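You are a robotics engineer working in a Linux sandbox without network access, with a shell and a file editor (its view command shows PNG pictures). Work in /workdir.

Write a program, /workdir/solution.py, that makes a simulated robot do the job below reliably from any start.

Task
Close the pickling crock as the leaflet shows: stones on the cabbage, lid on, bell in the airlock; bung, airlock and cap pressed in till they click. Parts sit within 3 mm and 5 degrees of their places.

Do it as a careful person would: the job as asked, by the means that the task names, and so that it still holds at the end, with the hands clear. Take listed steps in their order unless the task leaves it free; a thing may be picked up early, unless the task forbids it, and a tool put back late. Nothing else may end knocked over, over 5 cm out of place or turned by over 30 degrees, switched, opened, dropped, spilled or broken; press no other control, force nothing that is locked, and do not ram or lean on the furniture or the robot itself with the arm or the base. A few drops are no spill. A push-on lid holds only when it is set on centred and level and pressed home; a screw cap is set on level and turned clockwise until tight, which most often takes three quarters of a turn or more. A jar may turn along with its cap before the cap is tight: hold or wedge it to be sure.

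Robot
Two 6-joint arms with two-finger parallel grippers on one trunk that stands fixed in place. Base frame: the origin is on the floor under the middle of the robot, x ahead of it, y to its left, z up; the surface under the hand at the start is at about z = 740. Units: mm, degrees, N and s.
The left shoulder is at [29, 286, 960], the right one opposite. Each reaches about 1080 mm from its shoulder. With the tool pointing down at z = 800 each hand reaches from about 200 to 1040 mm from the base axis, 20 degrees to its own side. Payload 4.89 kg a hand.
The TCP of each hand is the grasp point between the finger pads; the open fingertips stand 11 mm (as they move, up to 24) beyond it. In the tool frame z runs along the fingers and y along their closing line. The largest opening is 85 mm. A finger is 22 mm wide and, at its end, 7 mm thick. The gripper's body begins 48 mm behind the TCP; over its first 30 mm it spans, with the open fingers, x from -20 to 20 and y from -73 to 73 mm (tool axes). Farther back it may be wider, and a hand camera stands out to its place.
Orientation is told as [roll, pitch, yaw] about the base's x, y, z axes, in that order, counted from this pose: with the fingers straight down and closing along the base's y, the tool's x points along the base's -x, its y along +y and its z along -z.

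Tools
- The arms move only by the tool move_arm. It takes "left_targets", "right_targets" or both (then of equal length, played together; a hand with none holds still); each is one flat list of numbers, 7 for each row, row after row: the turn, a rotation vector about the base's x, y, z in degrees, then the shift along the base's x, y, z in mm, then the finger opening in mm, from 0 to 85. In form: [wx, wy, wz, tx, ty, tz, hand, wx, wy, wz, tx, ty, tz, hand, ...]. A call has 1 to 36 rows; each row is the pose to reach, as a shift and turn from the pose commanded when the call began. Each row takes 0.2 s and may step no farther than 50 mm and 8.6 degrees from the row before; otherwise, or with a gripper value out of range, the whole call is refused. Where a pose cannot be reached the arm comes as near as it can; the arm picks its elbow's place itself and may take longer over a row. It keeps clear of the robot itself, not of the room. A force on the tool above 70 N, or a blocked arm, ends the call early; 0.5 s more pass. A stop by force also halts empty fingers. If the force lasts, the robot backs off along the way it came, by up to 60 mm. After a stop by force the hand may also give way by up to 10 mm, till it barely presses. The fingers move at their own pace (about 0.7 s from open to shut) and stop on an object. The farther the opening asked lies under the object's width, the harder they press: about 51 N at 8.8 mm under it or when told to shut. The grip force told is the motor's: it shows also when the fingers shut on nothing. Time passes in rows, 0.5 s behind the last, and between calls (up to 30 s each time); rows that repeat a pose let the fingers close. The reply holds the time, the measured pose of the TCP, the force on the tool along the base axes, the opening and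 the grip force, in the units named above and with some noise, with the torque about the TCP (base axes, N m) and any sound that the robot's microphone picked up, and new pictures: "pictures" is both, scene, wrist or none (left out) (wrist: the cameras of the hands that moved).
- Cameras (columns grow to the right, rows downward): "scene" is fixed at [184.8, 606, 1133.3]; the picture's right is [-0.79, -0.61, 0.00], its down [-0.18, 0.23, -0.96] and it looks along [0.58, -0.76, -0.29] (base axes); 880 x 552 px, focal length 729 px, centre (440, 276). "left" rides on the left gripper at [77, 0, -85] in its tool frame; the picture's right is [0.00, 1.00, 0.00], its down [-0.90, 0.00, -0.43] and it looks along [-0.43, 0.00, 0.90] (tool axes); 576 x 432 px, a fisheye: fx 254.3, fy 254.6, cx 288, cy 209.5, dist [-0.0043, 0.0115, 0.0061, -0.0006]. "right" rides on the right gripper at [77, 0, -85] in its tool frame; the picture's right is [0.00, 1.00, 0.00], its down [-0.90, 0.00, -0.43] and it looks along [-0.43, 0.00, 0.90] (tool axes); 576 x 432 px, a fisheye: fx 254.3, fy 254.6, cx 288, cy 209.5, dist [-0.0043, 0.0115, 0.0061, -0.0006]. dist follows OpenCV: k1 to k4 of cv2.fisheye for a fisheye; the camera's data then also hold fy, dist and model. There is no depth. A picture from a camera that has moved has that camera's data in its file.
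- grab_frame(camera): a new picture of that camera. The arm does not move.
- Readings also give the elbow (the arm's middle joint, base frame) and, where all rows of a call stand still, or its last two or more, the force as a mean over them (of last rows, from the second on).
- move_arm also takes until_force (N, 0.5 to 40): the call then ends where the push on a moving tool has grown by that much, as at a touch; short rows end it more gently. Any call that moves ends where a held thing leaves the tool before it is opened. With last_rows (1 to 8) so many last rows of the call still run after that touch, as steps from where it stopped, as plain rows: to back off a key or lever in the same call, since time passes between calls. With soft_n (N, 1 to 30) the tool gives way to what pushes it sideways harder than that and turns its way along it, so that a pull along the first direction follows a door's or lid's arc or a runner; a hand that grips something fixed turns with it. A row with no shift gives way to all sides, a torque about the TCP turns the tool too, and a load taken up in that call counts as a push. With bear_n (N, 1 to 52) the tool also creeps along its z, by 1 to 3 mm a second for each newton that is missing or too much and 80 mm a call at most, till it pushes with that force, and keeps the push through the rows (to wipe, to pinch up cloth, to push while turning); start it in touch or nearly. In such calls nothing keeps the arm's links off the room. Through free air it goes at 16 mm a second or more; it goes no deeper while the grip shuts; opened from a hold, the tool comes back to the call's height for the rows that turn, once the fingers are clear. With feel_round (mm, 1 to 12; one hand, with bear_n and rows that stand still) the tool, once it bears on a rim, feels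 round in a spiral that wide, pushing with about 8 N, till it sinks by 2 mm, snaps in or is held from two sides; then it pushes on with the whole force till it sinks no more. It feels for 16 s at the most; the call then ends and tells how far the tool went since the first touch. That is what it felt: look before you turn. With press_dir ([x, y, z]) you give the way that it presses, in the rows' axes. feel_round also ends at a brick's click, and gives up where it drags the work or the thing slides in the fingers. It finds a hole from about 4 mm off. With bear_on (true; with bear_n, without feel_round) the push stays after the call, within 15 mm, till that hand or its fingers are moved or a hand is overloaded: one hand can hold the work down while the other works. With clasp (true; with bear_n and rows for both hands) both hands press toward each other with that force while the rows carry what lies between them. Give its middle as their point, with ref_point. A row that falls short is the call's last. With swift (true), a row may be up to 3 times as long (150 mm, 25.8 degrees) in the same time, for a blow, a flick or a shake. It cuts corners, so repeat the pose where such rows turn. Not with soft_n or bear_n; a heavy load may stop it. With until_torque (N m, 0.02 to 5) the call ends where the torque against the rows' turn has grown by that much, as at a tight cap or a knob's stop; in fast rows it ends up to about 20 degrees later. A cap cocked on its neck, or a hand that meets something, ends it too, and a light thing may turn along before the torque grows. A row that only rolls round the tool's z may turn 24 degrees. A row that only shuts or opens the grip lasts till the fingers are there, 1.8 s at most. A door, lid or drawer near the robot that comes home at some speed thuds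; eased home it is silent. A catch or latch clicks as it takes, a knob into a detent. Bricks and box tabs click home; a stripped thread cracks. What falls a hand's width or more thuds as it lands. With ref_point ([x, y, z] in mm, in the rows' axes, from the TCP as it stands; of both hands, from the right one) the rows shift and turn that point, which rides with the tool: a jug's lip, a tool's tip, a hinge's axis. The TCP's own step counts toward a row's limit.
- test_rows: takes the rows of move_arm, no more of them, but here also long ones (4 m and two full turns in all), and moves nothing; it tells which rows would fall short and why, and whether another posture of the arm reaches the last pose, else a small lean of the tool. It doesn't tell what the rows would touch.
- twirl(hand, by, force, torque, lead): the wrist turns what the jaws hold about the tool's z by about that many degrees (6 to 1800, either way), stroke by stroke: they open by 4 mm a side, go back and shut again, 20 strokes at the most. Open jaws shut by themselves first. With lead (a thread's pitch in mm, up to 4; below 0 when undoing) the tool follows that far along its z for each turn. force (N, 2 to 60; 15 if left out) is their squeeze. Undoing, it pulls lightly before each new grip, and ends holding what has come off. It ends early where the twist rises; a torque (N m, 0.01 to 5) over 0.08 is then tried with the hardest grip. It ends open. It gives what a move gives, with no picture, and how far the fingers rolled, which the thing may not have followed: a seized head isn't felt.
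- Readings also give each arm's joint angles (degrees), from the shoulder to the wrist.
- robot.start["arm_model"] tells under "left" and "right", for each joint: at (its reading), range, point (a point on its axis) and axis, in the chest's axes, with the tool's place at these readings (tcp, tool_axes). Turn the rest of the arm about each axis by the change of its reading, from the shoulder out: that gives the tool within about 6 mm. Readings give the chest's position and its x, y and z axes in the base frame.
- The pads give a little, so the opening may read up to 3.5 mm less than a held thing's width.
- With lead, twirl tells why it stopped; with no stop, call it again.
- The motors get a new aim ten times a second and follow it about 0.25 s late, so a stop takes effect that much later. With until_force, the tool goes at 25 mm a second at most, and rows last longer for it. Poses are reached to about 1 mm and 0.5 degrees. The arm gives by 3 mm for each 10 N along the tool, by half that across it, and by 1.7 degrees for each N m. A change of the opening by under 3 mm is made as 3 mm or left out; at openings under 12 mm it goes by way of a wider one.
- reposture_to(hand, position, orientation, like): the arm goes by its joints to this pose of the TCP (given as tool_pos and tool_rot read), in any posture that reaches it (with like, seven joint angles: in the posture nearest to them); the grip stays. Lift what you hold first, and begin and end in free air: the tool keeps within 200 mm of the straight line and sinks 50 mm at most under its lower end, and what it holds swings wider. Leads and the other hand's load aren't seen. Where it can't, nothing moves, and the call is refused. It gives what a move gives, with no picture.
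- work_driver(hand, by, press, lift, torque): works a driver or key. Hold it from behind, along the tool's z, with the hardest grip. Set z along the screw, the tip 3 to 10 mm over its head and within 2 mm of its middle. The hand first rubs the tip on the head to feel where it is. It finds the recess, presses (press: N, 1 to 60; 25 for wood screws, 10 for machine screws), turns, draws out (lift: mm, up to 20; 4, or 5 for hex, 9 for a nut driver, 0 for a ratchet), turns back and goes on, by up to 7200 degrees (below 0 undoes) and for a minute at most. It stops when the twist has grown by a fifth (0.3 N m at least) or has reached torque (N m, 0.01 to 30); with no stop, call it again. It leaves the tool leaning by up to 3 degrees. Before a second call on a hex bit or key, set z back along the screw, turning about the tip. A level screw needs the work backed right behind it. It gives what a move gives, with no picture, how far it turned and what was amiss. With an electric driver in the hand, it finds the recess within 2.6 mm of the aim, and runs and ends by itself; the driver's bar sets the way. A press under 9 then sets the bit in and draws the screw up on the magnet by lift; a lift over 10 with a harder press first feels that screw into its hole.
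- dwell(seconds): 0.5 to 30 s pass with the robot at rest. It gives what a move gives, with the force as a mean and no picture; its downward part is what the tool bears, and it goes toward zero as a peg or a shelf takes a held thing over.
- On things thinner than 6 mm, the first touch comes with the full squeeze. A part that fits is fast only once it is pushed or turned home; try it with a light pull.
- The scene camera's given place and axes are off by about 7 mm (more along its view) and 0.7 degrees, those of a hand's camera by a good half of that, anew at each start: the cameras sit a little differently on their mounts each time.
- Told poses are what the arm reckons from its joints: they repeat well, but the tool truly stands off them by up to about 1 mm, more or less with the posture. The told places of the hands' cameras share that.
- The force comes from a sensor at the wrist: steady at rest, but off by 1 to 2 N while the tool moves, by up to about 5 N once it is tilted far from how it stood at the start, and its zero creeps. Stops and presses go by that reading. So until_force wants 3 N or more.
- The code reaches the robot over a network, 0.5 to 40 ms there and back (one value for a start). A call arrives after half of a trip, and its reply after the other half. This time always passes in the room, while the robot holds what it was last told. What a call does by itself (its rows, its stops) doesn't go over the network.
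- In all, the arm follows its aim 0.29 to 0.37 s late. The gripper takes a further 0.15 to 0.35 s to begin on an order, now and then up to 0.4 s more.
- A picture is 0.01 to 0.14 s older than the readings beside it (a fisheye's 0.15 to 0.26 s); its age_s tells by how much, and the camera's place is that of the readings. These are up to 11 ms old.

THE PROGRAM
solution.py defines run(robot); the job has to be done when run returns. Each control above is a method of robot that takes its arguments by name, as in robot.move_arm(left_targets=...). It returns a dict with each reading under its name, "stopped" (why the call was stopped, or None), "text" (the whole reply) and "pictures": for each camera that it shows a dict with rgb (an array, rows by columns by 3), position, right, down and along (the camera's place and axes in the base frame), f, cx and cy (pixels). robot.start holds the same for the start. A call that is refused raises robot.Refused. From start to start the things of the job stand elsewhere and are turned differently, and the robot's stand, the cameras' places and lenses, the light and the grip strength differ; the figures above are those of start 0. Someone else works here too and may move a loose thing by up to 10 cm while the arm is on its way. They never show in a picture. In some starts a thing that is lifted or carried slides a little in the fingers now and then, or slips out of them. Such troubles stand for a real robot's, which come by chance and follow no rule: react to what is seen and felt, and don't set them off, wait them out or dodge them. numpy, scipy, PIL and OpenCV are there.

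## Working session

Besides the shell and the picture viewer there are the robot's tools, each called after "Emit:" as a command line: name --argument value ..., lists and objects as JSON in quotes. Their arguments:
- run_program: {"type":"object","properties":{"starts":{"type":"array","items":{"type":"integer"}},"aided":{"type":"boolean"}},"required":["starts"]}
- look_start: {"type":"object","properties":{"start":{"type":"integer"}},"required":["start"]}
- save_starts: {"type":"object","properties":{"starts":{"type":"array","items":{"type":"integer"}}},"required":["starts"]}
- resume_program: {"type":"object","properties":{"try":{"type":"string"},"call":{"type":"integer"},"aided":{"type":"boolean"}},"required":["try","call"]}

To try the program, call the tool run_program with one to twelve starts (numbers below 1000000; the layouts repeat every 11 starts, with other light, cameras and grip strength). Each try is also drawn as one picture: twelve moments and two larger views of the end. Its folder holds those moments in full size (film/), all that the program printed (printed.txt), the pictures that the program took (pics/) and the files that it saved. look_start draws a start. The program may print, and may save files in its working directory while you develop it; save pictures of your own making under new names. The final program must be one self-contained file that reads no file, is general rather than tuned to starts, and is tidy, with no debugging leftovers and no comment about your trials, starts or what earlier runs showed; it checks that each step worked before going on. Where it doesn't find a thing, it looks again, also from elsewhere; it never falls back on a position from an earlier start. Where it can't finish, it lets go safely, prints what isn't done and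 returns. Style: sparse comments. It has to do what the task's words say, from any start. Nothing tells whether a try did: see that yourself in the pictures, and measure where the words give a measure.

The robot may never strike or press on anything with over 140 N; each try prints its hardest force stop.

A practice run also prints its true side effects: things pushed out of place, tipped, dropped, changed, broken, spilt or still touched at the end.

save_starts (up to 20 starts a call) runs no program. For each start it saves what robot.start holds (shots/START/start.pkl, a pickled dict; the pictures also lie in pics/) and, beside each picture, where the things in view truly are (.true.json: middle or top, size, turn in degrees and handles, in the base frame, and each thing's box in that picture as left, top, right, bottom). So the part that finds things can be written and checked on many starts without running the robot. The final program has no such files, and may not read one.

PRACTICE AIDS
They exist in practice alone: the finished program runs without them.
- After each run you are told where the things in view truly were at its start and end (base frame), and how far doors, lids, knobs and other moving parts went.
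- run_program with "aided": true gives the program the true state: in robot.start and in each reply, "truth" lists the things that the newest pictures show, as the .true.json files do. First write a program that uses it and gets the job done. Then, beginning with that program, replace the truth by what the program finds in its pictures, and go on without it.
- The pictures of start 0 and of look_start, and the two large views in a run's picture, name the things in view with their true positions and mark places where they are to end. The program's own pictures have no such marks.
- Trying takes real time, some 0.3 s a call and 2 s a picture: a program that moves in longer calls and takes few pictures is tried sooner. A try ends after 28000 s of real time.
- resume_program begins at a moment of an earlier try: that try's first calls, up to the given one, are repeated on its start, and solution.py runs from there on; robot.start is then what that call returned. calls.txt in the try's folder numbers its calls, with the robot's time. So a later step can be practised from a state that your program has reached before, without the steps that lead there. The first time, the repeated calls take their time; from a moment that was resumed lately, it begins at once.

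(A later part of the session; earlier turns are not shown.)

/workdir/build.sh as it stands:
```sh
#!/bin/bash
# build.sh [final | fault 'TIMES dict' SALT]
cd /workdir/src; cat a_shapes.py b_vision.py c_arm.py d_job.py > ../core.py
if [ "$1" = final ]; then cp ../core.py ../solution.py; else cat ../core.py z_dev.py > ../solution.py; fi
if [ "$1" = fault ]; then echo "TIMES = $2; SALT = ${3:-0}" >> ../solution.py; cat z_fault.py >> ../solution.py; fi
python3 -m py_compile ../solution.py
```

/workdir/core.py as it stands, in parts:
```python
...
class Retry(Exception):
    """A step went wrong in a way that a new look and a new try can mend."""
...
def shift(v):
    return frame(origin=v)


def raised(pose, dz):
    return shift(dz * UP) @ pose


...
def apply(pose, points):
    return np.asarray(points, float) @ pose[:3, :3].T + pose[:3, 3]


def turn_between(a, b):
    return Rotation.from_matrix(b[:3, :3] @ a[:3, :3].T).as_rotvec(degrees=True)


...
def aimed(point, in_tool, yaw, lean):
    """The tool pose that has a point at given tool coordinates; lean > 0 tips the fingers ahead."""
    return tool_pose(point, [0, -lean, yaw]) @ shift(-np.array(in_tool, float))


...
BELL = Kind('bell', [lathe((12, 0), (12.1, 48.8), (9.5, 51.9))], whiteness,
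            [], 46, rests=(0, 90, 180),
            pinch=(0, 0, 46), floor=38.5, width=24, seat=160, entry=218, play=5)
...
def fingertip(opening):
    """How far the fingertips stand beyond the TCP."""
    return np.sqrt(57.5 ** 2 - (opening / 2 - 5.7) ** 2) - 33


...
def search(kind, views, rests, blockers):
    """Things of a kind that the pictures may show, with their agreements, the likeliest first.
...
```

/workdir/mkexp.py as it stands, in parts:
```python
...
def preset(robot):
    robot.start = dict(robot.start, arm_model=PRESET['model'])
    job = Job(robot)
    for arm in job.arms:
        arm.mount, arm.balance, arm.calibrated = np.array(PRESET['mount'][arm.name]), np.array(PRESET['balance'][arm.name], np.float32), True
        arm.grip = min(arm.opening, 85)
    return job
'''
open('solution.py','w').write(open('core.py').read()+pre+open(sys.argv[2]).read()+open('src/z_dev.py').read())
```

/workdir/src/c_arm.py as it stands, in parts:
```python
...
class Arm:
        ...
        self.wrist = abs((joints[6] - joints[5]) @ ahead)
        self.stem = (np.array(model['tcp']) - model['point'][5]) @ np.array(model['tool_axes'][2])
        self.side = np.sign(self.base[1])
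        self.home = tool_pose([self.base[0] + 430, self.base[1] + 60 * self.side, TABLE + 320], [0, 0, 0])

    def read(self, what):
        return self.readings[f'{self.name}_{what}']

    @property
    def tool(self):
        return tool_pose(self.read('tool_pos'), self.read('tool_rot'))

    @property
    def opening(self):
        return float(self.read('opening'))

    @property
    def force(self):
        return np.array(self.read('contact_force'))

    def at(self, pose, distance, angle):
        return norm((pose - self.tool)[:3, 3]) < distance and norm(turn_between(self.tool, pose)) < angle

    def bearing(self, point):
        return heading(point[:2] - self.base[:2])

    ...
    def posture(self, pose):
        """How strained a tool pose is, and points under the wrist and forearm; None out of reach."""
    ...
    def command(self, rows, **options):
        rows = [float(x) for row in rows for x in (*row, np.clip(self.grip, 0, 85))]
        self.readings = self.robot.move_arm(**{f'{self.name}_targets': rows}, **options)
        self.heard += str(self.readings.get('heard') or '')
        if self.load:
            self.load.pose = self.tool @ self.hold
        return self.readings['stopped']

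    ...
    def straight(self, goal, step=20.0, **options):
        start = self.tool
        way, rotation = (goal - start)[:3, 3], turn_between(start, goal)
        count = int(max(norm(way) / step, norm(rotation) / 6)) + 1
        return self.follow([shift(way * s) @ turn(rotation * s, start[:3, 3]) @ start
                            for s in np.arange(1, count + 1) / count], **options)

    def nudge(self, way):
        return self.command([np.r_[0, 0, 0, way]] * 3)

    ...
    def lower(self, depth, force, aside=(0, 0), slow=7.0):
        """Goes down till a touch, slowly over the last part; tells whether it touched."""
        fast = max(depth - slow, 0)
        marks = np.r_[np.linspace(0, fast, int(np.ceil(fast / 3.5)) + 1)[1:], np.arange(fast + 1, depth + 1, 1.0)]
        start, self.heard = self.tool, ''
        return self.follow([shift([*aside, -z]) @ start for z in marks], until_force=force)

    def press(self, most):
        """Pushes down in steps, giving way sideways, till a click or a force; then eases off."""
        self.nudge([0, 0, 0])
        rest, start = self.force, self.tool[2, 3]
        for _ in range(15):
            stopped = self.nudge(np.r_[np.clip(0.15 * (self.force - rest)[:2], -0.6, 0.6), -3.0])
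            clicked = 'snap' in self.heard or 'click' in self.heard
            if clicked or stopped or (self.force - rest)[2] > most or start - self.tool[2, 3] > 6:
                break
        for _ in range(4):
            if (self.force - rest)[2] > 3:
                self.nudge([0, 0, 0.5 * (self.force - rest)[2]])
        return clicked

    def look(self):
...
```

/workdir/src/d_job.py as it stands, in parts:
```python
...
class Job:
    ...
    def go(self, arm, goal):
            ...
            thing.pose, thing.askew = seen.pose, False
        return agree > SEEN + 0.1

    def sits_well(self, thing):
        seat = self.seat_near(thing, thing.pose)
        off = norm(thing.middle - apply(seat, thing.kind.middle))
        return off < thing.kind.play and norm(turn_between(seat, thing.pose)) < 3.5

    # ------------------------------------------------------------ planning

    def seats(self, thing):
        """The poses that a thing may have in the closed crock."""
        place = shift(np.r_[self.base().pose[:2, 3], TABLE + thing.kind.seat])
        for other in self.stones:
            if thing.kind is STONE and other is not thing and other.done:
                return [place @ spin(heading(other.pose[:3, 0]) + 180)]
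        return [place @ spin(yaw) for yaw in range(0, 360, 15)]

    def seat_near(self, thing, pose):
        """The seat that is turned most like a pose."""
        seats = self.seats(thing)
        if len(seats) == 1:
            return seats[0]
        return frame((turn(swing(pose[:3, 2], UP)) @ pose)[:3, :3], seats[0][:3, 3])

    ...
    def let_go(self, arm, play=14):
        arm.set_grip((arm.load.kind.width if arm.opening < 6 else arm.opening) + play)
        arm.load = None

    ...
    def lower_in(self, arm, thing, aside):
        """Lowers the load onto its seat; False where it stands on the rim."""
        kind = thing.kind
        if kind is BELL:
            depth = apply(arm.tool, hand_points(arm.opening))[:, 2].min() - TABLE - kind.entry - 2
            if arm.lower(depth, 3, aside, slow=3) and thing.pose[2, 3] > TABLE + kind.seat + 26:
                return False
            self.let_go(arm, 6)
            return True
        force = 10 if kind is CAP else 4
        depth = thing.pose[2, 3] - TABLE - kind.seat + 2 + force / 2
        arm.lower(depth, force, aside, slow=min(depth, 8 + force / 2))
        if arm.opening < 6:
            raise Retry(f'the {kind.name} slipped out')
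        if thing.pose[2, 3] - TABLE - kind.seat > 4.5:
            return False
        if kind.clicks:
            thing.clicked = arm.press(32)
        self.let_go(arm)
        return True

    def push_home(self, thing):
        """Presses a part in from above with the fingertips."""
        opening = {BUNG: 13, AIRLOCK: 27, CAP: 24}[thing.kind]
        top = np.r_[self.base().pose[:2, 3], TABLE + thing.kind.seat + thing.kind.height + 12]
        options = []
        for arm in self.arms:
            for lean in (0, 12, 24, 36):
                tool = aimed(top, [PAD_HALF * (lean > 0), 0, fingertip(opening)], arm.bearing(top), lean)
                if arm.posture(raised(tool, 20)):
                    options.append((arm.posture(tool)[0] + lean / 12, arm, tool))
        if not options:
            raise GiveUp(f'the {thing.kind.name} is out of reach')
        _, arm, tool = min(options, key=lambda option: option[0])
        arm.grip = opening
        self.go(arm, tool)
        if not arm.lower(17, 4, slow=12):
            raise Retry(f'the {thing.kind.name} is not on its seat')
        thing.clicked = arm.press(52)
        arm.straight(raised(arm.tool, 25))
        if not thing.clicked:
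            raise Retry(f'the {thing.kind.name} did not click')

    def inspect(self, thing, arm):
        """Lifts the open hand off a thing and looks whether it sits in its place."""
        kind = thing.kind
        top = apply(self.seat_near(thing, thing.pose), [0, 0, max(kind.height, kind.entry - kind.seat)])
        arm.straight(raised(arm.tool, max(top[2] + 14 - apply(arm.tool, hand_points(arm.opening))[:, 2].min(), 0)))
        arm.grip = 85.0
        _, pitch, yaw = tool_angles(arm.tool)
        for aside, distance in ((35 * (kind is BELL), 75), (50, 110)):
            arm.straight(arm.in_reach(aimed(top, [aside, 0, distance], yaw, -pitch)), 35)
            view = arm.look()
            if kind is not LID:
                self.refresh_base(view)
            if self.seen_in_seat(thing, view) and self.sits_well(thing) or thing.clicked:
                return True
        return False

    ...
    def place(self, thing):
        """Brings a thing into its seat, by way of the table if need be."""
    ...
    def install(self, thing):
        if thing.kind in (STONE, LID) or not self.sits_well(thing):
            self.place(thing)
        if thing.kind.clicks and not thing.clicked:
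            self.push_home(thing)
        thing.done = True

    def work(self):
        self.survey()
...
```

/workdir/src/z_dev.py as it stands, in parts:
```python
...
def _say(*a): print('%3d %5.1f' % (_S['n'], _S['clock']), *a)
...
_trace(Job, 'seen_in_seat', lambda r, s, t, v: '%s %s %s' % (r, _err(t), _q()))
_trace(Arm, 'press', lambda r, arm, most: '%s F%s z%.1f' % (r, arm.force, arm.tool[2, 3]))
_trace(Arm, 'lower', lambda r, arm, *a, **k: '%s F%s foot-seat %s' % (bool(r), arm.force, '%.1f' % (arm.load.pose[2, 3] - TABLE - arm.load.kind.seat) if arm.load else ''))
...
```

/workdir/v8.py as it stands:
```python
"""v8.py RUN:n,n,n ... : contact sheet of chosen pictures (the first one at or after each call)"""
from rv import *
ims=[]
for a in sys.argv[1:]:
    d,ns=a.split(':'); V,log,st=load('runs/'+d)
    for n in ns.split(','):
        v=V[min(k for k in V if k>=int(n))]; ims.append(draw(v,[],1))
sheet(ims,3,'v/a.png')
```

```bash
cd /workdir; python3 - <<'E'
p='src/c_arm.py'; s=open(p).read()
s=s.replace('''    def at(self, pose''','''    @property
    def clicked(self):
        """Whether a part has clicked in since the hand began to lower, and not popped out again."""
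        return max(self.heard.rfind('snap'), self.heard.rfind('click')) > self.heard.rfind('pop')

    def at(self, pose''')
s=s.replace('''            clicked = 'snap' in self.heard or 'click' in self.heard
            if clicked or stopped''','''            if self.clicked or stopped''')
s=s.replace('''                self.nudge([0, 0, 0.5 * (self.force - rest)[2]])
        return clicked
''','''                self.nudge([0, 0, 0.45 * (self.force - rest)[2]])
''')
open(p,'w').write(s)
p='src/d_job.py'; s=open(p).read()
s=s.replace('''            thing.clicked = arm.press(32)
        self.let_go(arm)
''','''            arm.press(32)
        self.let_go(arm)
        thing.clicked = kind.clicks and arm.clicked
''')
s=s.replace('''        thing.clicked = arm.press(52)
        arm.straight(raised(arm.tool, 25))
''','''        arm.press(52)
        arm.straight(raised(arm.tool, 25))
        thing.clicked = arm.clicked
''')
s=s.replace('''    def inspect(self, thing, arm):''','''    def centre_bell(self, bell):
        """Slides the bell to the middle under the shut fingertips; their twist keeps it from tipping."""
        for _ in range(3):
            seat = self.seats(bell)[0]
            way = (seat - bell.pose)[:3, 3] * [1, 1, 0]
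            top = apply(seat, [0, 0, BELL.entry - BELL.seat + 12]) - way / 2
            tools = {arm: aimed(top, [0, 0, fingertip(0)], arm.bearing(top) - 24, 0) for arm in self.arms}
            able = [arm for arm, tool in tools.items() if arm.posture(tool)]
            if norm(way) < 1.5 or not able:
                break
            arm = min(able, key=lambda arm: norm((arm.tool - tools[arm])[:3, 3]))
            arm.grip = 0
            self.go(arm, tools[arm])
            if arm.lower(22, 3, slow=8):
                arm.nudge([0, 0, -1])
                arm.command([np.r_[0, 0, 48 - abs(a), way * (48 + a) / 96] for a in range(-42, 49, 6)])
            arm.straight(raised(arm.tool, 20), 5)
            if not self.inspect(bell, arm):
                raise Retry('the bell is not in its place')

    def inspect(self, thing, arm):''')
s=s.replace('''            self.push_home(thing)
        thing.done''','''            self.push_home(thing)
        if thing.kind is BELL:
            self.centre_bell(thing)
        thing.done''')
open(p,'w').write(s)
p='src/z_dev.py'; s=open(p).read()
s=s.replace("'%s F%s z%.1f' % (r, arm.force","'%s F%s z%.1f' % (arm.clicked, arm.force")
open(p,'w').write(s)
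E
cat > v/body.py <<'E'
def run(robot):
    job = preset(robot); arm = min(job.arms, key=lambda a: norm(a.tool[:2, 3] - [857, -311]))
    job.crock.pose = shift([856, -311, 740])
    for t in job.steps[2:6]: t.pose = shift([856.7, -310.8, 740 + t.kind.seat]); t.done = True
    bell = job.steps[5]; bell.done = False; bell.pose = shift([855.2, -308, 900])
    job.inspect(bell, arm)
    job.centre_bell(bell)
    for fake in ((2.5, 0), (0, -2.5), (-2, 2)):
        bell.pose = shift([*fake, 0]) @ bell.pose; _say('FAKE', fake)
        job.centre_bell(bell)
E
./build.sh; python3 mkexp.py runs/027_start52 v/body.py
```

```text
(no output)
```

Emit:
resume_program --try "027_start52" --call 145 --aided true

```text
start 52: the program ran to its end; ended at 369 s after 59 calls; force stops 0; side effects: none; picture: runs/030_start52/film.png
truly, at the start (base frame, mm): pickling crock middle [856.0, -311.0, 797.0], turned 0.0 degrees; pickling stone middle [664.0, 122.0, 757.0], turned 116.0 degrees; pickling stone middle [868.0, -50.0, 757.0], turned 102.0 degrees; oak lid middle [551.0, -290.0, 759.0], turned 161.0 degrees; float bell middle [778.0, 66.0, 766.0], turned 56.0 degrees; bored bung middle [589.0, -133.0, 752.0], turned 26.0 degrees; airlock middle [646.0, 285.0, 758.0], turned 124.0 degrees; airlock cap middle [881.0, -466.0, 746.0], turned 116.0 degrees; airlock holder middle [790.0, 300.0, 754.0], turned -90.0 degrees
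truly, at the end (base frame, mm): pickling crock middle [856.0, -311.0, 797.0], turned 0.0 degrees; oak lid middle [857.0, -310.0, 866.0], turned 157.0 degrees; float bell middle [857.0, -310.0, 926.0], turned 3.0 degrees; bored bung middle [857.0, -310.0, 884.0], turned 10.0 degrees; airlock middle [857.0, -310.0, 916.0], turned -127.0 degrees; airlock cap middle [881.0, -466.0, 746.0], turned 116.0 degrees; leaflet middle [1063.0, -95.0, 873.0], turned -89.0 degrees
```

```bash
cd /workdir; cut -c1-130 runs/030_start52/log.txt | grep -v "refresh"
```

```text
  3 271.7 seen_in_seat True bell [855.1, -307.6, 926.0] t0.0 err [0.1, -0.6, -0.0] T0 q[1.0] 
  3 271.7 inspect True off [-1.7  2.7  0. ] 
  5 276.1 lower True F[-0.1 -0.1  2. ] foot-seat  
 11 285.4 seen_in_seat True bell [856.5, -310.2, 926.0] t0.0 err [-0.5, -0.2, -0.0] T0 q[0.96] 
 11 285.4 inspect True off [ 0.4 -0.1  0. ] 
 11 285.4 FAKE (2.5, 0)
 13 289.5 lower True F[0.3 0.2 1.6] foot-seat  
 19 298.7 seen_in_seat True bell [853.8, -311.0, 926.0] t0.0 err [-0.2, -1.0, -0.0] T0 q[1.0] 
 19 298.7 inspect True off [-2.3 -0.2  0. ] 
 21 303.1 lower True F[ 0.1 -1.   1.5] foot-seat  
 27 312.3 seen_in_seat True bell [856.1, -310.4, 926.0] t0.0 err [0.1, -0.4, -0.0] T0 q[0.97] 
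 27 312.3 inspect True off [-0.9 -0.1  0. ] 
 27 312.3 FAKE (0, -2.5)
 29 317.5 lower True F[-0.5 -0.4  1.2] foot-seat  
 35 326.9 seen_in_seat True bell [856.3, -307.9, 926.0] t0.0 err [0.3, 0.1, -0.0] T0 q[1.0] 
 35 326.9 inspect True off [-0.7  2.4  0. ] 
 37 331.1 lower True F[ 0.6 -0.6  1.5] foot-seat  
 43 340.2 seen_in_seat True bell [856.3, -310.9, 926.0] t0.0 err [0.3, 0.1, -0.0] T0 q[1.0] 
 43 340.2 inspect True off [-0.4 -0.3  0. ] 
 43 340.2 FAKE (-2, 2)
 45 345.3 lower True F[ 0.1 -0.7  1.5] foot-seat  
 51 354.5 seen_in_seat True bell [858.0, -311.9, 926.0] t0.0 err [0.0, 0.1, -0.0] T0 q[0.98] 
 51 354.5 inspect True off [ 1.3 -1.6  0. ] 
 53 359.5 lower True F[ 0.6 -0.8  1.9] foot-seat  
 59 368.7 seen_in_seat True bell [856.8, -311.3, 926.0] t0.0 err [-0.2, -1.3, -0.0] T0 q[1.0] 
 59 368.7 inspect True off [ 0.4 -0.3  0. ] 
```

```bash
cd /workdir; python3 - <<'E'
p='src/d_job.py'; s=open(p).read()
old=s[s.index('    def centre_bell'):s.index('    def inspect(self')]
new='''    def centre_bell(self, bell):
        """Slides the bell to the middle under the shut fingertips; their twist keeps it from tipping."""
        for _ in range(3):
            way = -self.off_seat(bell) * [1, 1, 0]
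            top = apply(self.seats(bell)[0], [0, 0, BELL.entry - BELL.seat + 12]) - way / 2
            tools = {arm: aimed(top, [0, 0, fingertip(0)], arm.bearing(top) - 24, 0) for arm in self.arms}
            able = [arm for arm, tool in tools.items() if arm.posture(tool)]
            if norm(way) < 1.5 or not able:
                break
            arm = min(able, key=lambda arm: norm((arm.tool - tools[arm])[:3, 3]))
            arm.grip = 0
            self.go(arm, tools[arm])
            if arm.lower(22, 3, slow=8):
                arm.nudge([0, 0, -1])
                arm.command([np.r_[0, 0, 48 - abs(a), way * (48 + a) / 96] for a in range(-42, 49, 6)])
            arm.straight(raised(arm.tool, 20), 5)
            if not self.inspect(bell, arm):
                raise Retry('the bell is not in its place')
        if norm(self.off_seat(bell)) > 3:
            print('The bell could not be brought within 3 mm of its place.')

'''
s=s.replace(old,new)
old=s[s.index('    def sits_well'):s.index('    # ------------------------------------------------------------ planning')]
new='''    def off_seat(self, thing):
        return thing.middle - apply(self.seat_near(thing, thing.pose), thing.kind.middle)

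    def sits_well(self, thing):
        turned = norm(turn_between(self.seat_near(thing, thing.pose), thing.pose))
        return norm(self.off_seat(thing)) < thing.kind.play and turned < 3.5

'''
s=s.replace(old,new)
open(p,'w').write(s)
E
./build.sh fault "dict(stone=1,lid=1,bung=1,airlock=1,bell=1,cap=1)" 5
```

```text
(no output)
```

Emit:
run_program --starts '[55,56,57,58,59,60,61,62]' --aided true

```text
start 55: the program ran to its end; ended at 673 s after 355 calls; force stops 0; side effects: none; picture: runs/031_start55/film.png
truly, at the start (base frame, mm): pickling crock middle [823.0, -172.0, 797.0], turned -71.0 degrees; pickling stone middle [585.0, -150.0, 757.0], turned 52.0 degrees; pickling stone middle [811.0, 65.0, 757.0], turned 116.0 degrees; oak lid middle [799.0, -405.0, 759.0], turned -88.0 degrees; float bell middle [833.0, -558.0, 766.0], turned 20.0 degrees; bored bung middle [730.0, -610.0, 752.0], turned -159.0 degrees; airlock middle [694.0, 271.0, 758.0], turned 84.0 degrees; airlock cap middle [585.0, -426.0, 746.0], turned -94.0 degrees; airlock holder middle [790.0, 200.0, 754.0], turned -90.0 degrees
truly, at the end (base frame, mm): pickling crock middle [823.0, -171.0, 797.0], turned -71.0 degrees; oak lid middle [823.0, -171.0, 866.0], turned -57.0 degrees; float bell middle [824.0, -171.0, 926.0], turned 138.0 degrees; bored bung middle [823.0, -171.0, 884.0], turned 69.0 degrees; airlock middle [823.0, -171.0, 916.0], turned -142.0 degrees; airlock cap middle [823.0, -171.0, 956.0], turned -102.0 degrees
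Trying again: the left arm let the held thing go.
Trying again: the stone is not where it was.
Trying again: the right arm let the held thing go.
Trying again: the right arm let the held thing go.
Trying again: a stone has shifted.
Trying again: the right arm let the held thing go.
Trying again: the left arm let the held thing go.
Trying again: the right arm let the held thing go.
322 620.6    !!  ['heard: thud']
Trying again: the right arm let the held thing go.
The crock is closed.

start 56: the program ran to its end; ended at 623 s after 341 calls; force stops 0; side effects: none; picture: runs/031_start56/film.png
truly, at the start (base frame, mm): pickling crock middle [545.0, -83.0, 797.0], turned -55.0 degrees; pickling stone middle [649.0, 189.0, 757.0], turned 100.0 degrees; pickling stone middle [863.0, -26.0, 757.0], turned 167.0 degrees; oak lid middle [804.0, -285.0, 759.0], turned 175.0 degrees; float bell middle [892.0, -118.0, 766.0], turned 81.0 degrees; bored bung middle [667.0, -320.0, 752.0], turned 177.0 degrees; airlock middle [878.0, 315.0, 758.0], turned 97.0 degrees; airlock cap middle [952.0, -449.0, 746.0], turned -131.0 degrees; airlock holder middle [790.0, 300.0, 754.0], turned -90.0 degrees
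truly, at the end (base frame, mm): pickling crock middle [545.0, -83.0, 797.0], turned -55.0 degrees; oak lid middle [546.0, -81.0, 866.0], turned -165.0 degrees; float bell middle [546.0, -81.0, 926.0], turned 42.0 degrees; bored bung middle [546.0, -81.0, 884.0], turned 60.0 degrees; airlock middle [546.0, -81.0, 916.0], turned 135.0 degrees; airlock cap middle [546.0, -81.0, 956.0], turned -142.0 degrees
 38  75.1    !!  ['heard: thud']
Trying again: the right arm let the held thing go.
Trying again: the left arm let the held thing go.
110 216.6    !!  ['heard: thud']
Trying again: the right arm let the held thing go.
Trying again: the right arm let the held thing go.
Trying again: the left arm let the held thing go.
Trying again: the right arm let the held thing go.
Trying again: the bell does not show between the fingers.
307 565.7    !! stopped in row 7 (right hand): the held thing left the tool; the commanded pose is now the measured one []
Trying again: the right arm let the held thing go.
The crock is closed.

start 57: the program ran to its end; ended at 728 s after 330 calls; force stops 0; side effects: kraut airlock on the floor; picture: runs/031_start57/film.png
truly, at the start (base frame, mm): pickling crock middle [818.0, -131.0, 797.0], turned -4.0 degrees; pickling stone middle [766.0, 195.0, 757.0], turned 180.0 degrees; pickling stone middle [937.0, 267.0, 757.0], turned -86.0 degrees; oak lid middle [767.0, -402.0, 759.0], turned 90.0 degrees; float bell middle [502.0, -274.0, 766.0], turned -122.0 degrees; bored bung middle [558.0, -331.0, 752.0], turned -141.0 degrees; airlock middle [754.0, 63.0, 758.0], turned -90.0 degrees; airlock cap middle [674.0, -242.0, 746.0], turned 146.0 degrees; airlock holder middle [790.0, 300.0, 754.0], turned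 -90.0 degrees
truly, at the end (base frame, mm): pickling crock middle [818.0, -131.0, 797.0], turned -4.0 degrees; oak lid middle [818.0, -132.0, 866.0], turned 123.0 degrees; float bell middle [502.0, -274.0, 766.0], turned -122.0 degrees; bored bung middle [818.0, -132.0, 884.0], turned -37.0 degrees; airlock cap middle [673.0, -243.0, 746.0], turned 146.0 degrees
 37  70.3    !!  ['heard: thud']
Trying again: the left arm let the held thing go.
Trying again: the left arm let the held thing go.
 70 138.5    !!  ['heard: thud']
 71 140.2    !!  ['heard: thud']
Trying again: the lid is not where it was.
Trying again: the right arm let the held thing go.
Trying again: the right arm let the held thing go.
Trying again: the bung did not stay where it was put.
Trying again: the airlock is not where it was.
Stopped: the airlock was not found.
Not done: airlock, bell, cap.

start 58: the program ran to its end; ended at 1025 s after 463 calls; force stops 0; side effects: none; picture: runs/031_start58/film.png
truly, at the start (base frame, mm): pickling crock middle [878.0, -140.0, 797.0], turned 97.0 degrees; pickling stone middle [582.0, -25.0, 757.0], turned 122.0 degrees; pickling stone middle [815.0, 50.0, 757.0], turned 16.0 degrees; oak lid middle [873.0, -377.0, 759.0], turned -68.0 degrees; float bell middle [689.0, -234.0, 766.0], turned 30.0 degrees; bored bung middle [717.0, -322.0, 752.0], turned -107.0 degrees; airlock middle [857.0, 175.0, 758.0], turned 1.0 degrees; airlock cap middle [978.0, -563.0, 746.0], turned 112.0 degrees; airlock holder middle [840.0, 250.0, 754.0], turned -90.0 degrees
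truly, at the end (base frame, mm): pickling crock middle [878.0, -140.0, 797.0], turned 97.0 degrees; oak lid middle [877.0, -139.0, 866.0], turned -56.0 degrees; float bell middle [878.0, -140.0, 926.0], turned -118.0 degrees; bored bung middle [877.0, -139.0, 884.0], turned 177.0 degrees; airlock middle [877.0, -139.0, 916.0], turned -38.0 degrees; airlock cap middle [877.0, -139.0, 956.0], turned 139.0 degrees
 38  77.7    !!  ['heard: thud']
Trying again: the right arm let the held thing go.
 69 142.8    !!  ['heard: thud']
Trying again: the right arm let the held thing go.
102 200.8    !!  ['heard: thud']
Trying again: the right arm let the held thing go.
132 249.1    !!  ['heard: thud']
Trying again: the right arm let the held thing go.
Trying again: the left arm let the held thing go.
Trying again: the airlock had to be pushed clear.
Trying again: the right arm let the held thing go.
Trying again: the bell had to be pushed clear.
Trying again: the bell had to be pushed clear.
Trying again: the bell had to be pushed clear.
Trying again: the bell had to be pushed clear.
Trying again: the bell had to be pushed clear.
Trying again: the bell had to be pushed clear.
Trying again: the bell did not stay where it was put.
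Trying again: the right arm let the held thing go.
The crock is closed.

start 59: the program ran to its end; ended at 1029 s after 480 calls; force stops 0; side effects: none; picture: runs/031_start59/film.png
truly, at the start (base frame, mm): pickling crock middle [837.0, -228.0, 797.0], turned -17.0 degrees; pickling stone middle [666.0, -35.0, 757.0], turned -14.0 degrees; pickling stone middle [904.0, -22.0, 757.0], turned 24.0 degrees; oak lid middle [669.0, -562.0, 759.0], turned 62.0 degrees; float bell middle [675.0, -392.0, 766.0], turned 154.0 degrees; bored bung middle [646.0, -297.0, 752.0], turned -145.0 degrees; airlock middle [707.0, 106.0, 758.0], turned 171.0 degrees; airlock cap middle [954.0, -425.0, 746.0], turned 136.0 degrees; airlock holder middle [840.0, 150.0, 754.0], turned -90.0 degrees
truly, at the end (base frame, mm): pickling crock middle [837.0, -228.0, 797.0], turned -17.0 degrees; oak lid middle [838.0, -227.0, 866.0], turned 93.0 degrees; float bell middle [838.0, -227.0, 926.0], turned -144.0 degrees; bored bung middle [838.0, -227.0, 884.0], turned 126.0 degrees; airlock middle [838.0, -227.0, 916.0], turned -176.0 degrees; airlock cap middle [838.0, -227.0, 956.0], turned 171.0 degrees
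Trying again: the right arm let the held thing go.
Trying again: the stone had to be pushed clear.
Trying again: the stone did not stay where it was put.
117 258.8    !!  ['heard: thud']
Trying again: the right arm let the held thing go.
Trying again: the right arm let the held thing go.
179 360.6    !!  ['heard: thud']
Trying again: the right arm let the held thing go.
Trying again: the bung is not between the fingers.
Trying again: the bung is not where it was.
Trying again: the bung is not where it was.
Trying again: the bung does not show between the fingers.
Trying again: the bung is not between the fingers.
Trying again: the right arm let the held thing go.
Trying again: the bell is not where it was.
379 826.3    !!  ['heard: thud']
Trying again: the right arm let the held thing go.
Trying again: the bell had to be pushed clear.
447 975.4    !!  ['heard: thud']
Trying again: the right arm let the held thing go.
The crock is closed.

start 60: the program ran to its end; ended at 165 s after 95 calls; force stops 0; side effects: none; picture: runs/031_start60/film.png
truly, at the start (base frame, mm): pickling crock middle [794.0, -172.0, 797.0], turned -90.0 degrees; pickling stone middle [696.0, 120.0, 757.0], turned 96.0 degrees; pickling stone middle [832.0, 42.0, 757.0], turned 125.0 degrees; oak lid middle [789.0, -406.0, 759.0], turned 60.0 degrees; float bell middle [626.0, -128.0, 766.0], turned 48.0 degrees; bored bung middle [602.0, -502.0, 752.0], turned -58.0 degrees; airlock middle [541.0, -135.0, 758.0], turned 34.0 degrees; airlock cap middle [892.0, -591.0, 746.0], turned 63.0 degrees; airlock holder middle [790.0, 200.0, 754.0], turned -90.0 degrees; leaflet middle [1048.0, -236.0, 873.0], turned -96.0 degrees
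truly, at the end (base frame, mm): pickling crock middle [794.0, -172.0, 797.0], turned -90.0 degrees; pickling stone middle [696.0, 120.0, 757.0], turned 96.0 degrees; pickling stone middle [832.0, 42.0, 757.0], turned 125.0 degrees; oak lid middle [789.0, -406.0, 759.0], turned 60.0 degrees; float bell middle [626.0, -128.0, 766.0], turned 48.0 degrees; bored bung middle [602.0, -502.0, 752.0], turned -58.0 degrees; airlock middle [541.0, -135.0, 758.0], turned 34.0 degrees; airlock cap middle [892.0, -591.0, 746.0], turned 63.0 degrees
Stopped: the lid was not found.
Not done: stone, stone, lid, bung, airlock, bell, cap.

start 61: the program ran to its end; ended at 742 s after 373 calls; force stops 0; side effects: none; picture: runs/031_start61/film.png
truly, at the start (base frame, mm): pickling crock middle [827.0, -86.0, 797.0], turned -177.0 degrees; pickling stone middle [589.0, 36.0, 757.0], turned -173.0 degrees; pickling stone middle [845.0, 112.0, 757.0], turned -152.0 degrees; oak lid middle [783.0, -322.0, 759.0], turned -65.0 degrees; float bell middle [695.0, -173.0, 766.0], turned -95.0 degrees; bored bung middle [695.0, -115.0, 752.0], turned -97.0 degrees; airlock middle [899.0, 241.0, 758.0], turned -38.0 degrees; airlock cap middle [662.0, -524.0, 746.0], turned -7.0 degrees; airlock holder middle [790.0, 250.0, 754.0], turned -90.0 degrees
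truly, at the end (base frame, mm): pickling crock middle [827.0, -85.0, 797.0], turned -177.0 degrees; oak lid middle [827.0, -86.0, 866.0], turned -80.0 degrees; float bell middle [826.0, -86.0, 926.0], turned -148.0 degrees; bored bung middle [827.0, -86.0, 884.0], turned 96.0 degrees; airlock middle [827.0, -86.0, 916.0], turned -172.0 degrees; airlock cap middle [827.0, -86.0, 956.0], turned 20.0 degrees
Trying again: the stone is not where it was.
Trying again: the right arm let the held thing go.
Trying again: the right arm let the held thing go.
Trying again: the right arm let the held thing go.
Trying again: the bung is not where it was.
164 318.2    !!  ['heard: thud']
Trying again: the right arm let the held thing go.
Trying again: the left arm let the held thing go.
281 573.2    !!  ['heard: thud']
Trying again: the right arm let the held thing go.
Trying again: the right arm let the held thing go.
The crock is closed.

start 62: the program ran to its end; ended at 125 s after 58 calls; force stops 0; side effects: none; picture: runs/031_start62/film.png
truly, at the start (base frame, mm): pickling crock middle [840.0, -97.0, 797.0], turned 86.0 degrees; pickling stone middle [898.0, 94.0, 757.0], turned 162.0 degrees; pickling stone middle [704.0, 121.0, 757.0], turned -104.0 degrees; oak lid middle [837.0, -298.0, 759.0], turned -89.0 degrees; float bell middle [707.0, -431.0, 766.0], turned 62.0 degrees; bored bung middle [639.0, -17.0, 752.0], turned 155.0 degrees; airlock middle [805.0, 399.0, 758.0], turned 163.0 degrees; airlock cap middle [778.0, -558.0, 746.0], turned 1.0 degrees; airlock holder middle [788.0, 285.0, 754.0], turned -114.0 degrees
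truly, at the end (base frame, mm): pickling crock middle [840.0, -97.0, 797.0], turned 86.0 degrees; pickling stone middle [898.0, 94.0, 757.0], turned 162.0 degrees; pickling stone middle [760.0, -1.0, 761.0], turned -142.0 degrees; oak lid middle [837.0, -298.0, 759.0], turned -89.0 degrees; float bell middle [707.0, -431.0, 766.0], turned 62.0 degrees; bored bung middle [639.0, -17.0, 752.0], turned 155.0 degrees; airlock middle [805.0, 399.0, 758.0], turned 163.0 degrees; airlock cap middle [778.0, -558.0, 746.0], turned 1.0 degrees
Trying again: the right arm let the held thing go.
Stopped: there is no way to take the stone as it lies.
Not done: stone, stone, lid, bung, airlock, bell, cap.
```

```bash
cd /workdir; cut -c1-150 runs/031_start60/log.txt | head -50; python3 v8.py 031_start60:2,4,6,9,11,13,15,17,19
```

```text
 14  19.6 identify leaflet [1024.3, -235.4, 872.0] t0.0 err [-23.7, 0.6, -1.0] T0 q0.56 
 14  19.6 identify crock [797.9, -175.0, 797.0] t0.0 err [3.9, -3.0, 0.0] T0 q0.70 
 14  19.6 identify none q0.00 
 14  19.6 identify stone [833.0, 38.3, 756.8] t0.0 err [1.0, -3.7, -0.2] T0 dyaw -0.3 q0.77 
 14  19.6 identify stone [694.5, 118.4, 756.7] t0.0 err [-1.5, -1.6, -0.3] T0 dyaw 0.5 q0.69 
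 14  19.6 identify holder [787.2, 199.2, 753.8] t0.0 q0.88 
 38  63.8 calibrate right [ 2.1  0.9 -1.1] [-0.05  0.3   0.31] (1.5s)
 47  82.0 calibrate left [-2.4 -0.4  4.4] [-0.23 -0.07  0.45] 
 47  82.0 identify leaflet [1020.1, -235.1, 872.0] t0.0 q0.59 
 47  82.0 identify crock [795.5, -173.6, 797.0] t0.0 err [1.5, -1.6, 0.0] T0 q0.76 
 47  82.0 identify none q0.00 
 47  82.0 identify stone [833.0, 42.9, 756.7] t0.0 err [1.0, 0.9, -0.3] T0 dyaw -0.5 q0.92 
 47  82.0 identify stone [696.2, 119.9, 756.7] t0.0 err [0.2, -0.1, -0.3] T0 dyaw -0.1 q0.86 
 47  82.0 identify holder [790.3, 201.0, 753.8] t0.0 err [0.3, 1.0, -0.1] T0 q0.97 
 47  82.0 identify none q0.00 
 47  82.0 identify none q0.00 
 47  82.0 identify none q0.00 
 47  82.0 identify cap [892.4, -593.0, 746.0] t0.0 err [0.4, -2.0, 0.0] T0 q0.99 
 66 116.7 examine at [566. 478.]: lid [448.7, 508.2, 817.7] t44.0 err [-340.3, 914.2, 58.7] T0 q0.20 ASKEW (3.6s)
Stopped: the lid was not found.
Not done: stone, stone, lid, bung, airlock, bell, cap.
```

View /workdir/v/a.png

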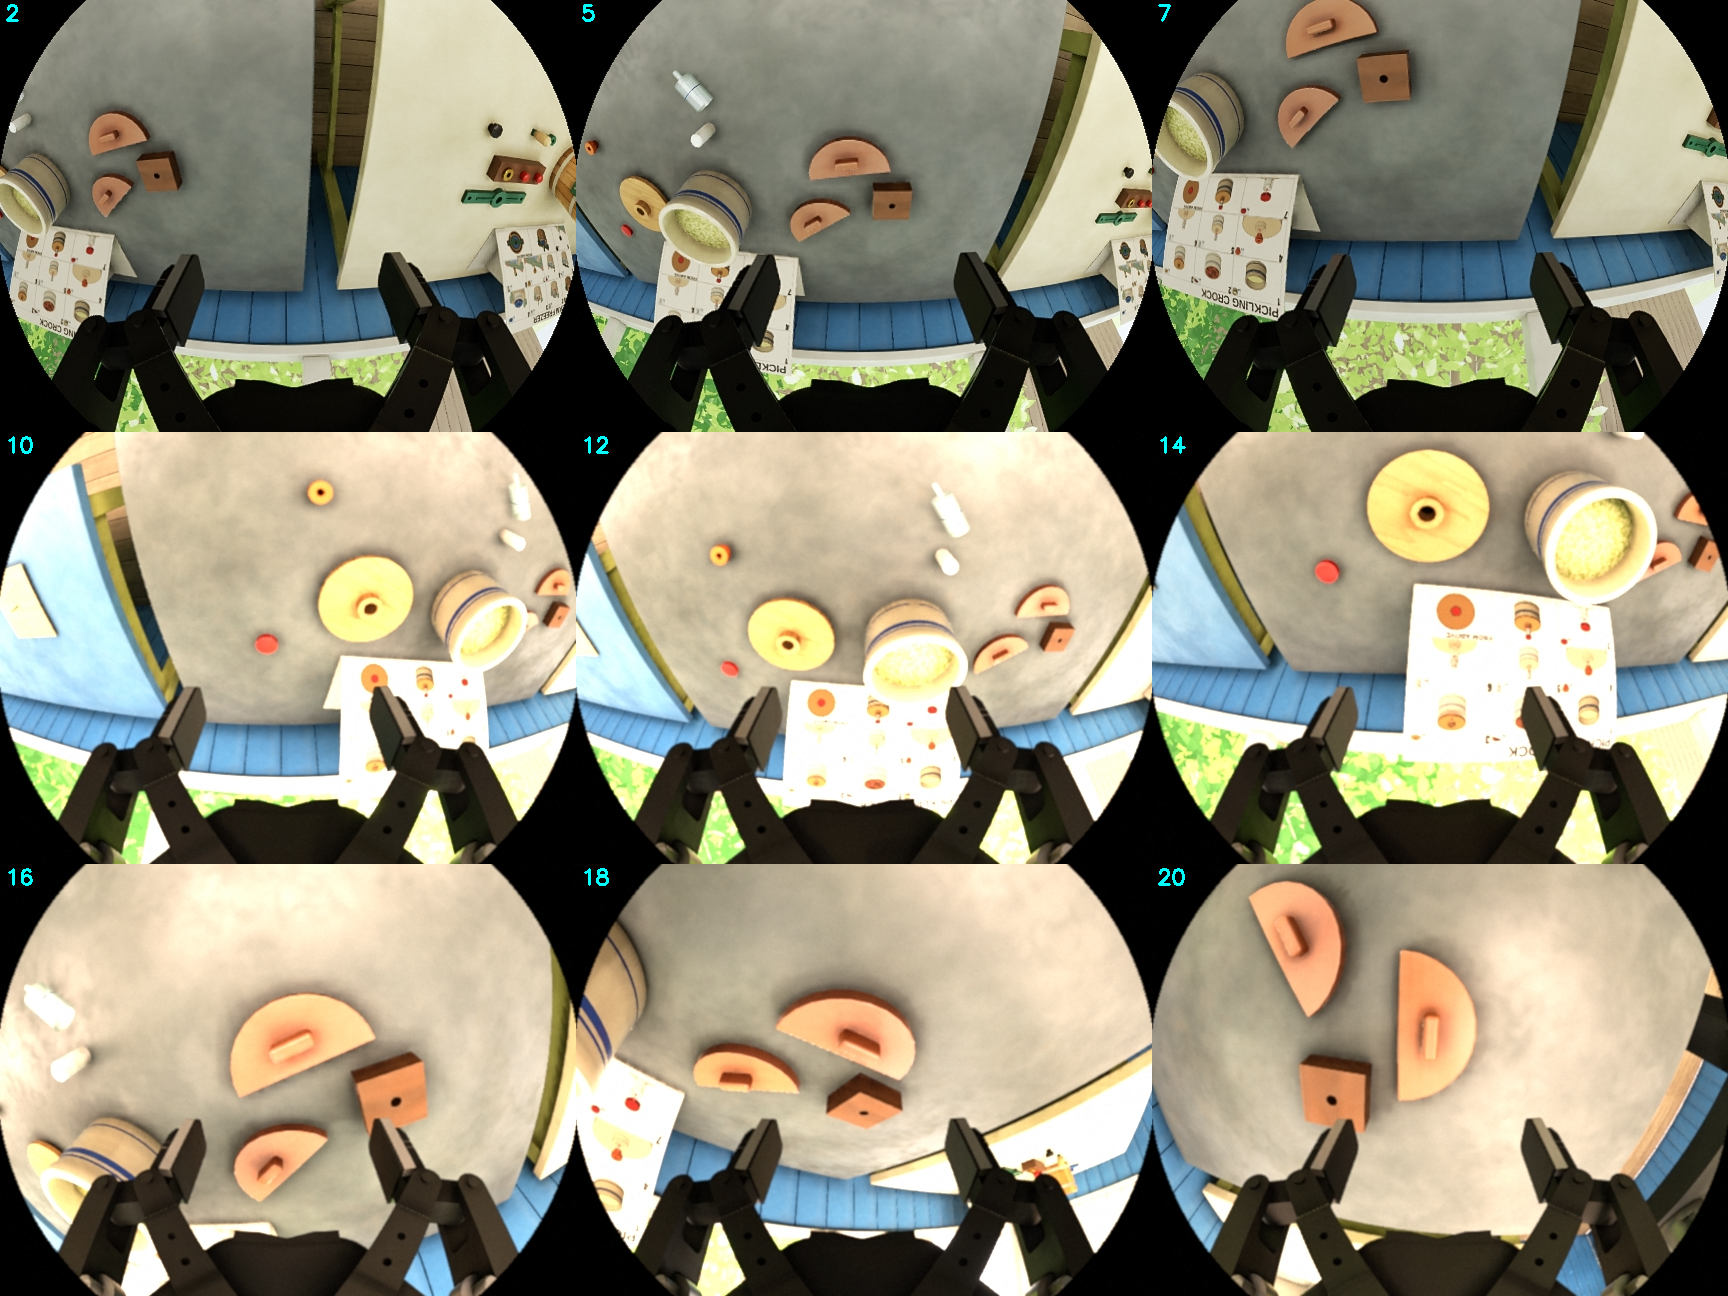

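Emit:
save_starts --starts '[100,101,102,103,104,105,106,107,108,109,110,111,112,113,114,115,116,117,118,119]'

```text
shots/100: start.pkl, pics/000_scene.true.json, pics/000_right.true.json, pics/000_left.true.json
shots/101: start.pkl, pics/000_scene.true.json, pics/000_right.true.json, pics/000_left.true.json
shots/102: start.pkl, pics/000_scene.true.json, pics/000_right.true.json, pics/000_left.true.json
shots/103: start.pkl, pics/000_scene.true.json, pics/000_right.true.json, pics/000_left.true.json
shots/104: start.pkl, pics/000_scene.true.json, pics/000_right.true.json, pics/000_left.true.json
shots/105: start.pkl, pics/000_scene.true.json, pics/000_right.true.json, pics/000_left.true.json
shots/106: start.pkl, pics/000_scene.true.json, pics/000_right.true.json, pics/000_left.true.json
shots/107: start.pkl, pics/000_scene.true.json, pics/000_right.true.json, pics/000_left.true.json
shots/108: start.pkl, pics/000_scene.true.json, pics/000_right.true.json, pics/000_left.true.json
shots/109: start.pkl, pics/000_scene.true.json, pics/000_right.true.json, pics/000_left.true.json
shots/110: start.pkl, pics/000_scene.true.json, pics/000_right.true.json, pics/000_left.true.json
shots/111: start.pkl, pics/000_scene.true.json, pics/000_right.true.json, pics/000_left.true.json
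shots/112: start.pkl, pics/000_scene.true.json, pics/000_right.true.json, pics/000_left.true.json
shots/113: start.pkl, pics/000_scene.true.json, pics/000_right.true.json, pics/000_left.true.json
shots/114: start.pkl, pics/000_scene.true.json, pics/000_right.true.json, pics/000_left.true.json
shots/115: start.pkl, pics/000_scene.true.json, pics/000_right.true.json, pics/000_left.true.json
shots/116: start.pkl, pics/000_scene.true.json, pics/000_right.true.json, pics/000_left.true.json
shots/117: start.pkl, pics/000_scene.true.json, pics/000_right.true.json, pics/000_left.true.json
shots/118: start.pkl, pics/000_scene.true.json, pics/000_right.true.json, pics/000_left.true.json
shots/119: start.pkl, pics/000_scene.true.json, pics/000_right.true.json, pics/000_left.true.json
```

Emit:
save_starts --starts '[120,121,122,123,124,125,126,127,128,129,130,131,132,133,134,135,136,137,138,139]'

```text
shots/120: start.pkl, pics/000_scene.true.json, pics/000_right.true.json, pics/000_left.true.json
shots/121: start.pkl, pics/000_scene.true.json, pics/000_right.true.json, pics/000_left.true.json
shots/122: start.pkl, pics/000_scene.true.json, pics/000_right.true.json, pics/000_left.true.json
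shots/123: start.pkl, pics/000_scene.true.json, pics/000_right.true.json, pics/000_left.true.json
shots/124: start.pkl, pics/000_scene.true.json, pics/000_right.true.json, pics/000_left.true.json
shots/125: start.pkl, pics/000_scene.true.json, pics/000_right.true.json, pics/000_left.true.json
shots/126: start.pkl, pics/000_scene.true.json, pics/000_right.true.json, pics/000_left.true.json
shots/127: start.pkl, pics/000_scene.true.json, pics/000_right.true.json, pics/000_left.true.json
shots/128: start.pkl, pics/000_scene.true.json, pics/000_right.true.json, pics/000_left.true.json
shots/129: start.pkl, pics/000_scene.true.json, pics/000_right.true.json, pics/000_left.true.json
shots/130: start.pkl, pics/000_scene.true.json, pics/000_right.true.json, pics/000_left.true.json
shots/131: start.pkl, pics/000_scene.true.json, pics/000_right.true.json, pics/000_left.true.json
shots/132: start.pkl, pics/000_scene.true.json, pics/000_right.true.json, pics/000_left.true.json
shots/133: start.pkl, pics/000_scene.true.json, pics/000_right.true.json, pics/000_left.true.json
shots/134: start.pkl, pics/000_scene.true.json, pics/000_right.true.json, pics/000_left.true.json
shots/135: start.pkl, pics/000_scene.true.json, pics/000_right.true.json, pics/000_left.true.json
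shots/136: start.pkl, pics/000_scene.true.json, pics/000_right.true.json, pics/000_left.true.json
shots/137: start.pkl, pics/000_scene.true.json, pics/000_right.true.json, pics/000_left.true.json
shots/138: start.pkl, pics/000_scene.true.json, pics/000_right.true.json, pics/000_left.true.json
shots/139: start.pkl, pics/000_scene.true.json, pics/000_right.true.json, pics/000_left.true.json
```

```bash
cd /workdir; cat > t_exp.py <<'E'
import glob, cv2, numpy as np, re
out={}
for f in glob.glob('shots/*/pics/000_*t.png')+glob.glob('runs/*/pics/000_*t.png'):
    m=re.search(r'shots/(\d+)|start(\d+)',f); n=int(m[1] or m[2]); c=f.split('_')[-1][0]
    if (n,c) in out: continue
    im=cv2.imread(f)[...,::-1].astype(float)
    # the table: greyish pixels in the upper middle
    sub=im[20:240,120:456].reshape(-1,3); s=sub.sum(1)+30
    ch=np.hypot(sub[:,0]-sub[:,1],sub[:,1]-sub[:,2])/s
    g=sub[(ch<0.08)&(sub.mean(1)>25)]
    out[n,c]=(np.median(g,0),(sub.max(1)>=252).mean(),f)
L=sorted(out.items(),key=lambda e:e[1][0].max())
print(len(L), np.percentile([v[0].max() for k,v in L],[0,2,5,25,50,75,90,95,98,100]))
for k,v in L[:6]+L[-14:]: print(k,v[0],round(v[1],2))
ims=[cv2.resize(cv2.imread(v[2]),(432,324)) for k,v in L[:4]+L[-8:]]
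for im,(k,v) in zip(ims,L[:4]+L[-8:]): cv2.putText(im,str(k),(3,20),0,0.6,(255,255,0),2)
cv2.imwrite('v/a.png',np.vstack([np.hstack(ims[i:i+4]) for i in (0,4,8)]))
E
python3 t_exp.py
```

```text
240 [ 82.    90.    94.   106.   114.   127.   143.   148.05 155.88 206.  ]
(19, 'l') [78. 82. 82.] 0.0
(133, 'r') [83. 83. 67.] 0.0
(125, 'l') [87. 88. 77.] 0.0
(124, 'r') [86. 88. 80.] 0.0
(33, 'r') [87. 90. 81.] 0.0
(109, 'r') [86. 90. 82.] 0.0
(57, 'l') [148. 147. 137.] 0.0
(24, 'l') [142. 148. 139.] 0.0
(102, 'l') [148. 149. 136.] 0.0
(51, 'l') [149. 146. 127.] 0.0
(23, 'l') [146. 150. 143.] 0.0
(11, 'r') [146. 151. 145.] 0.0
(68, 'l') [148. 153. 142.] 0.0
(111, 'l') [154. 152. 147.] 0.0
(72, 'l') [155. 154. 143.] 0.0
(100, 'l') [159. 155. 142.] 0.0
(0, 'l') [161. 160. 153.] 0.0
(104, 'l') [165. 160. 142.] 0.0
(64, 'l') [176. 181. 170.] 0.0
(60, 'r') [206. 187. 158.] 0.17
```

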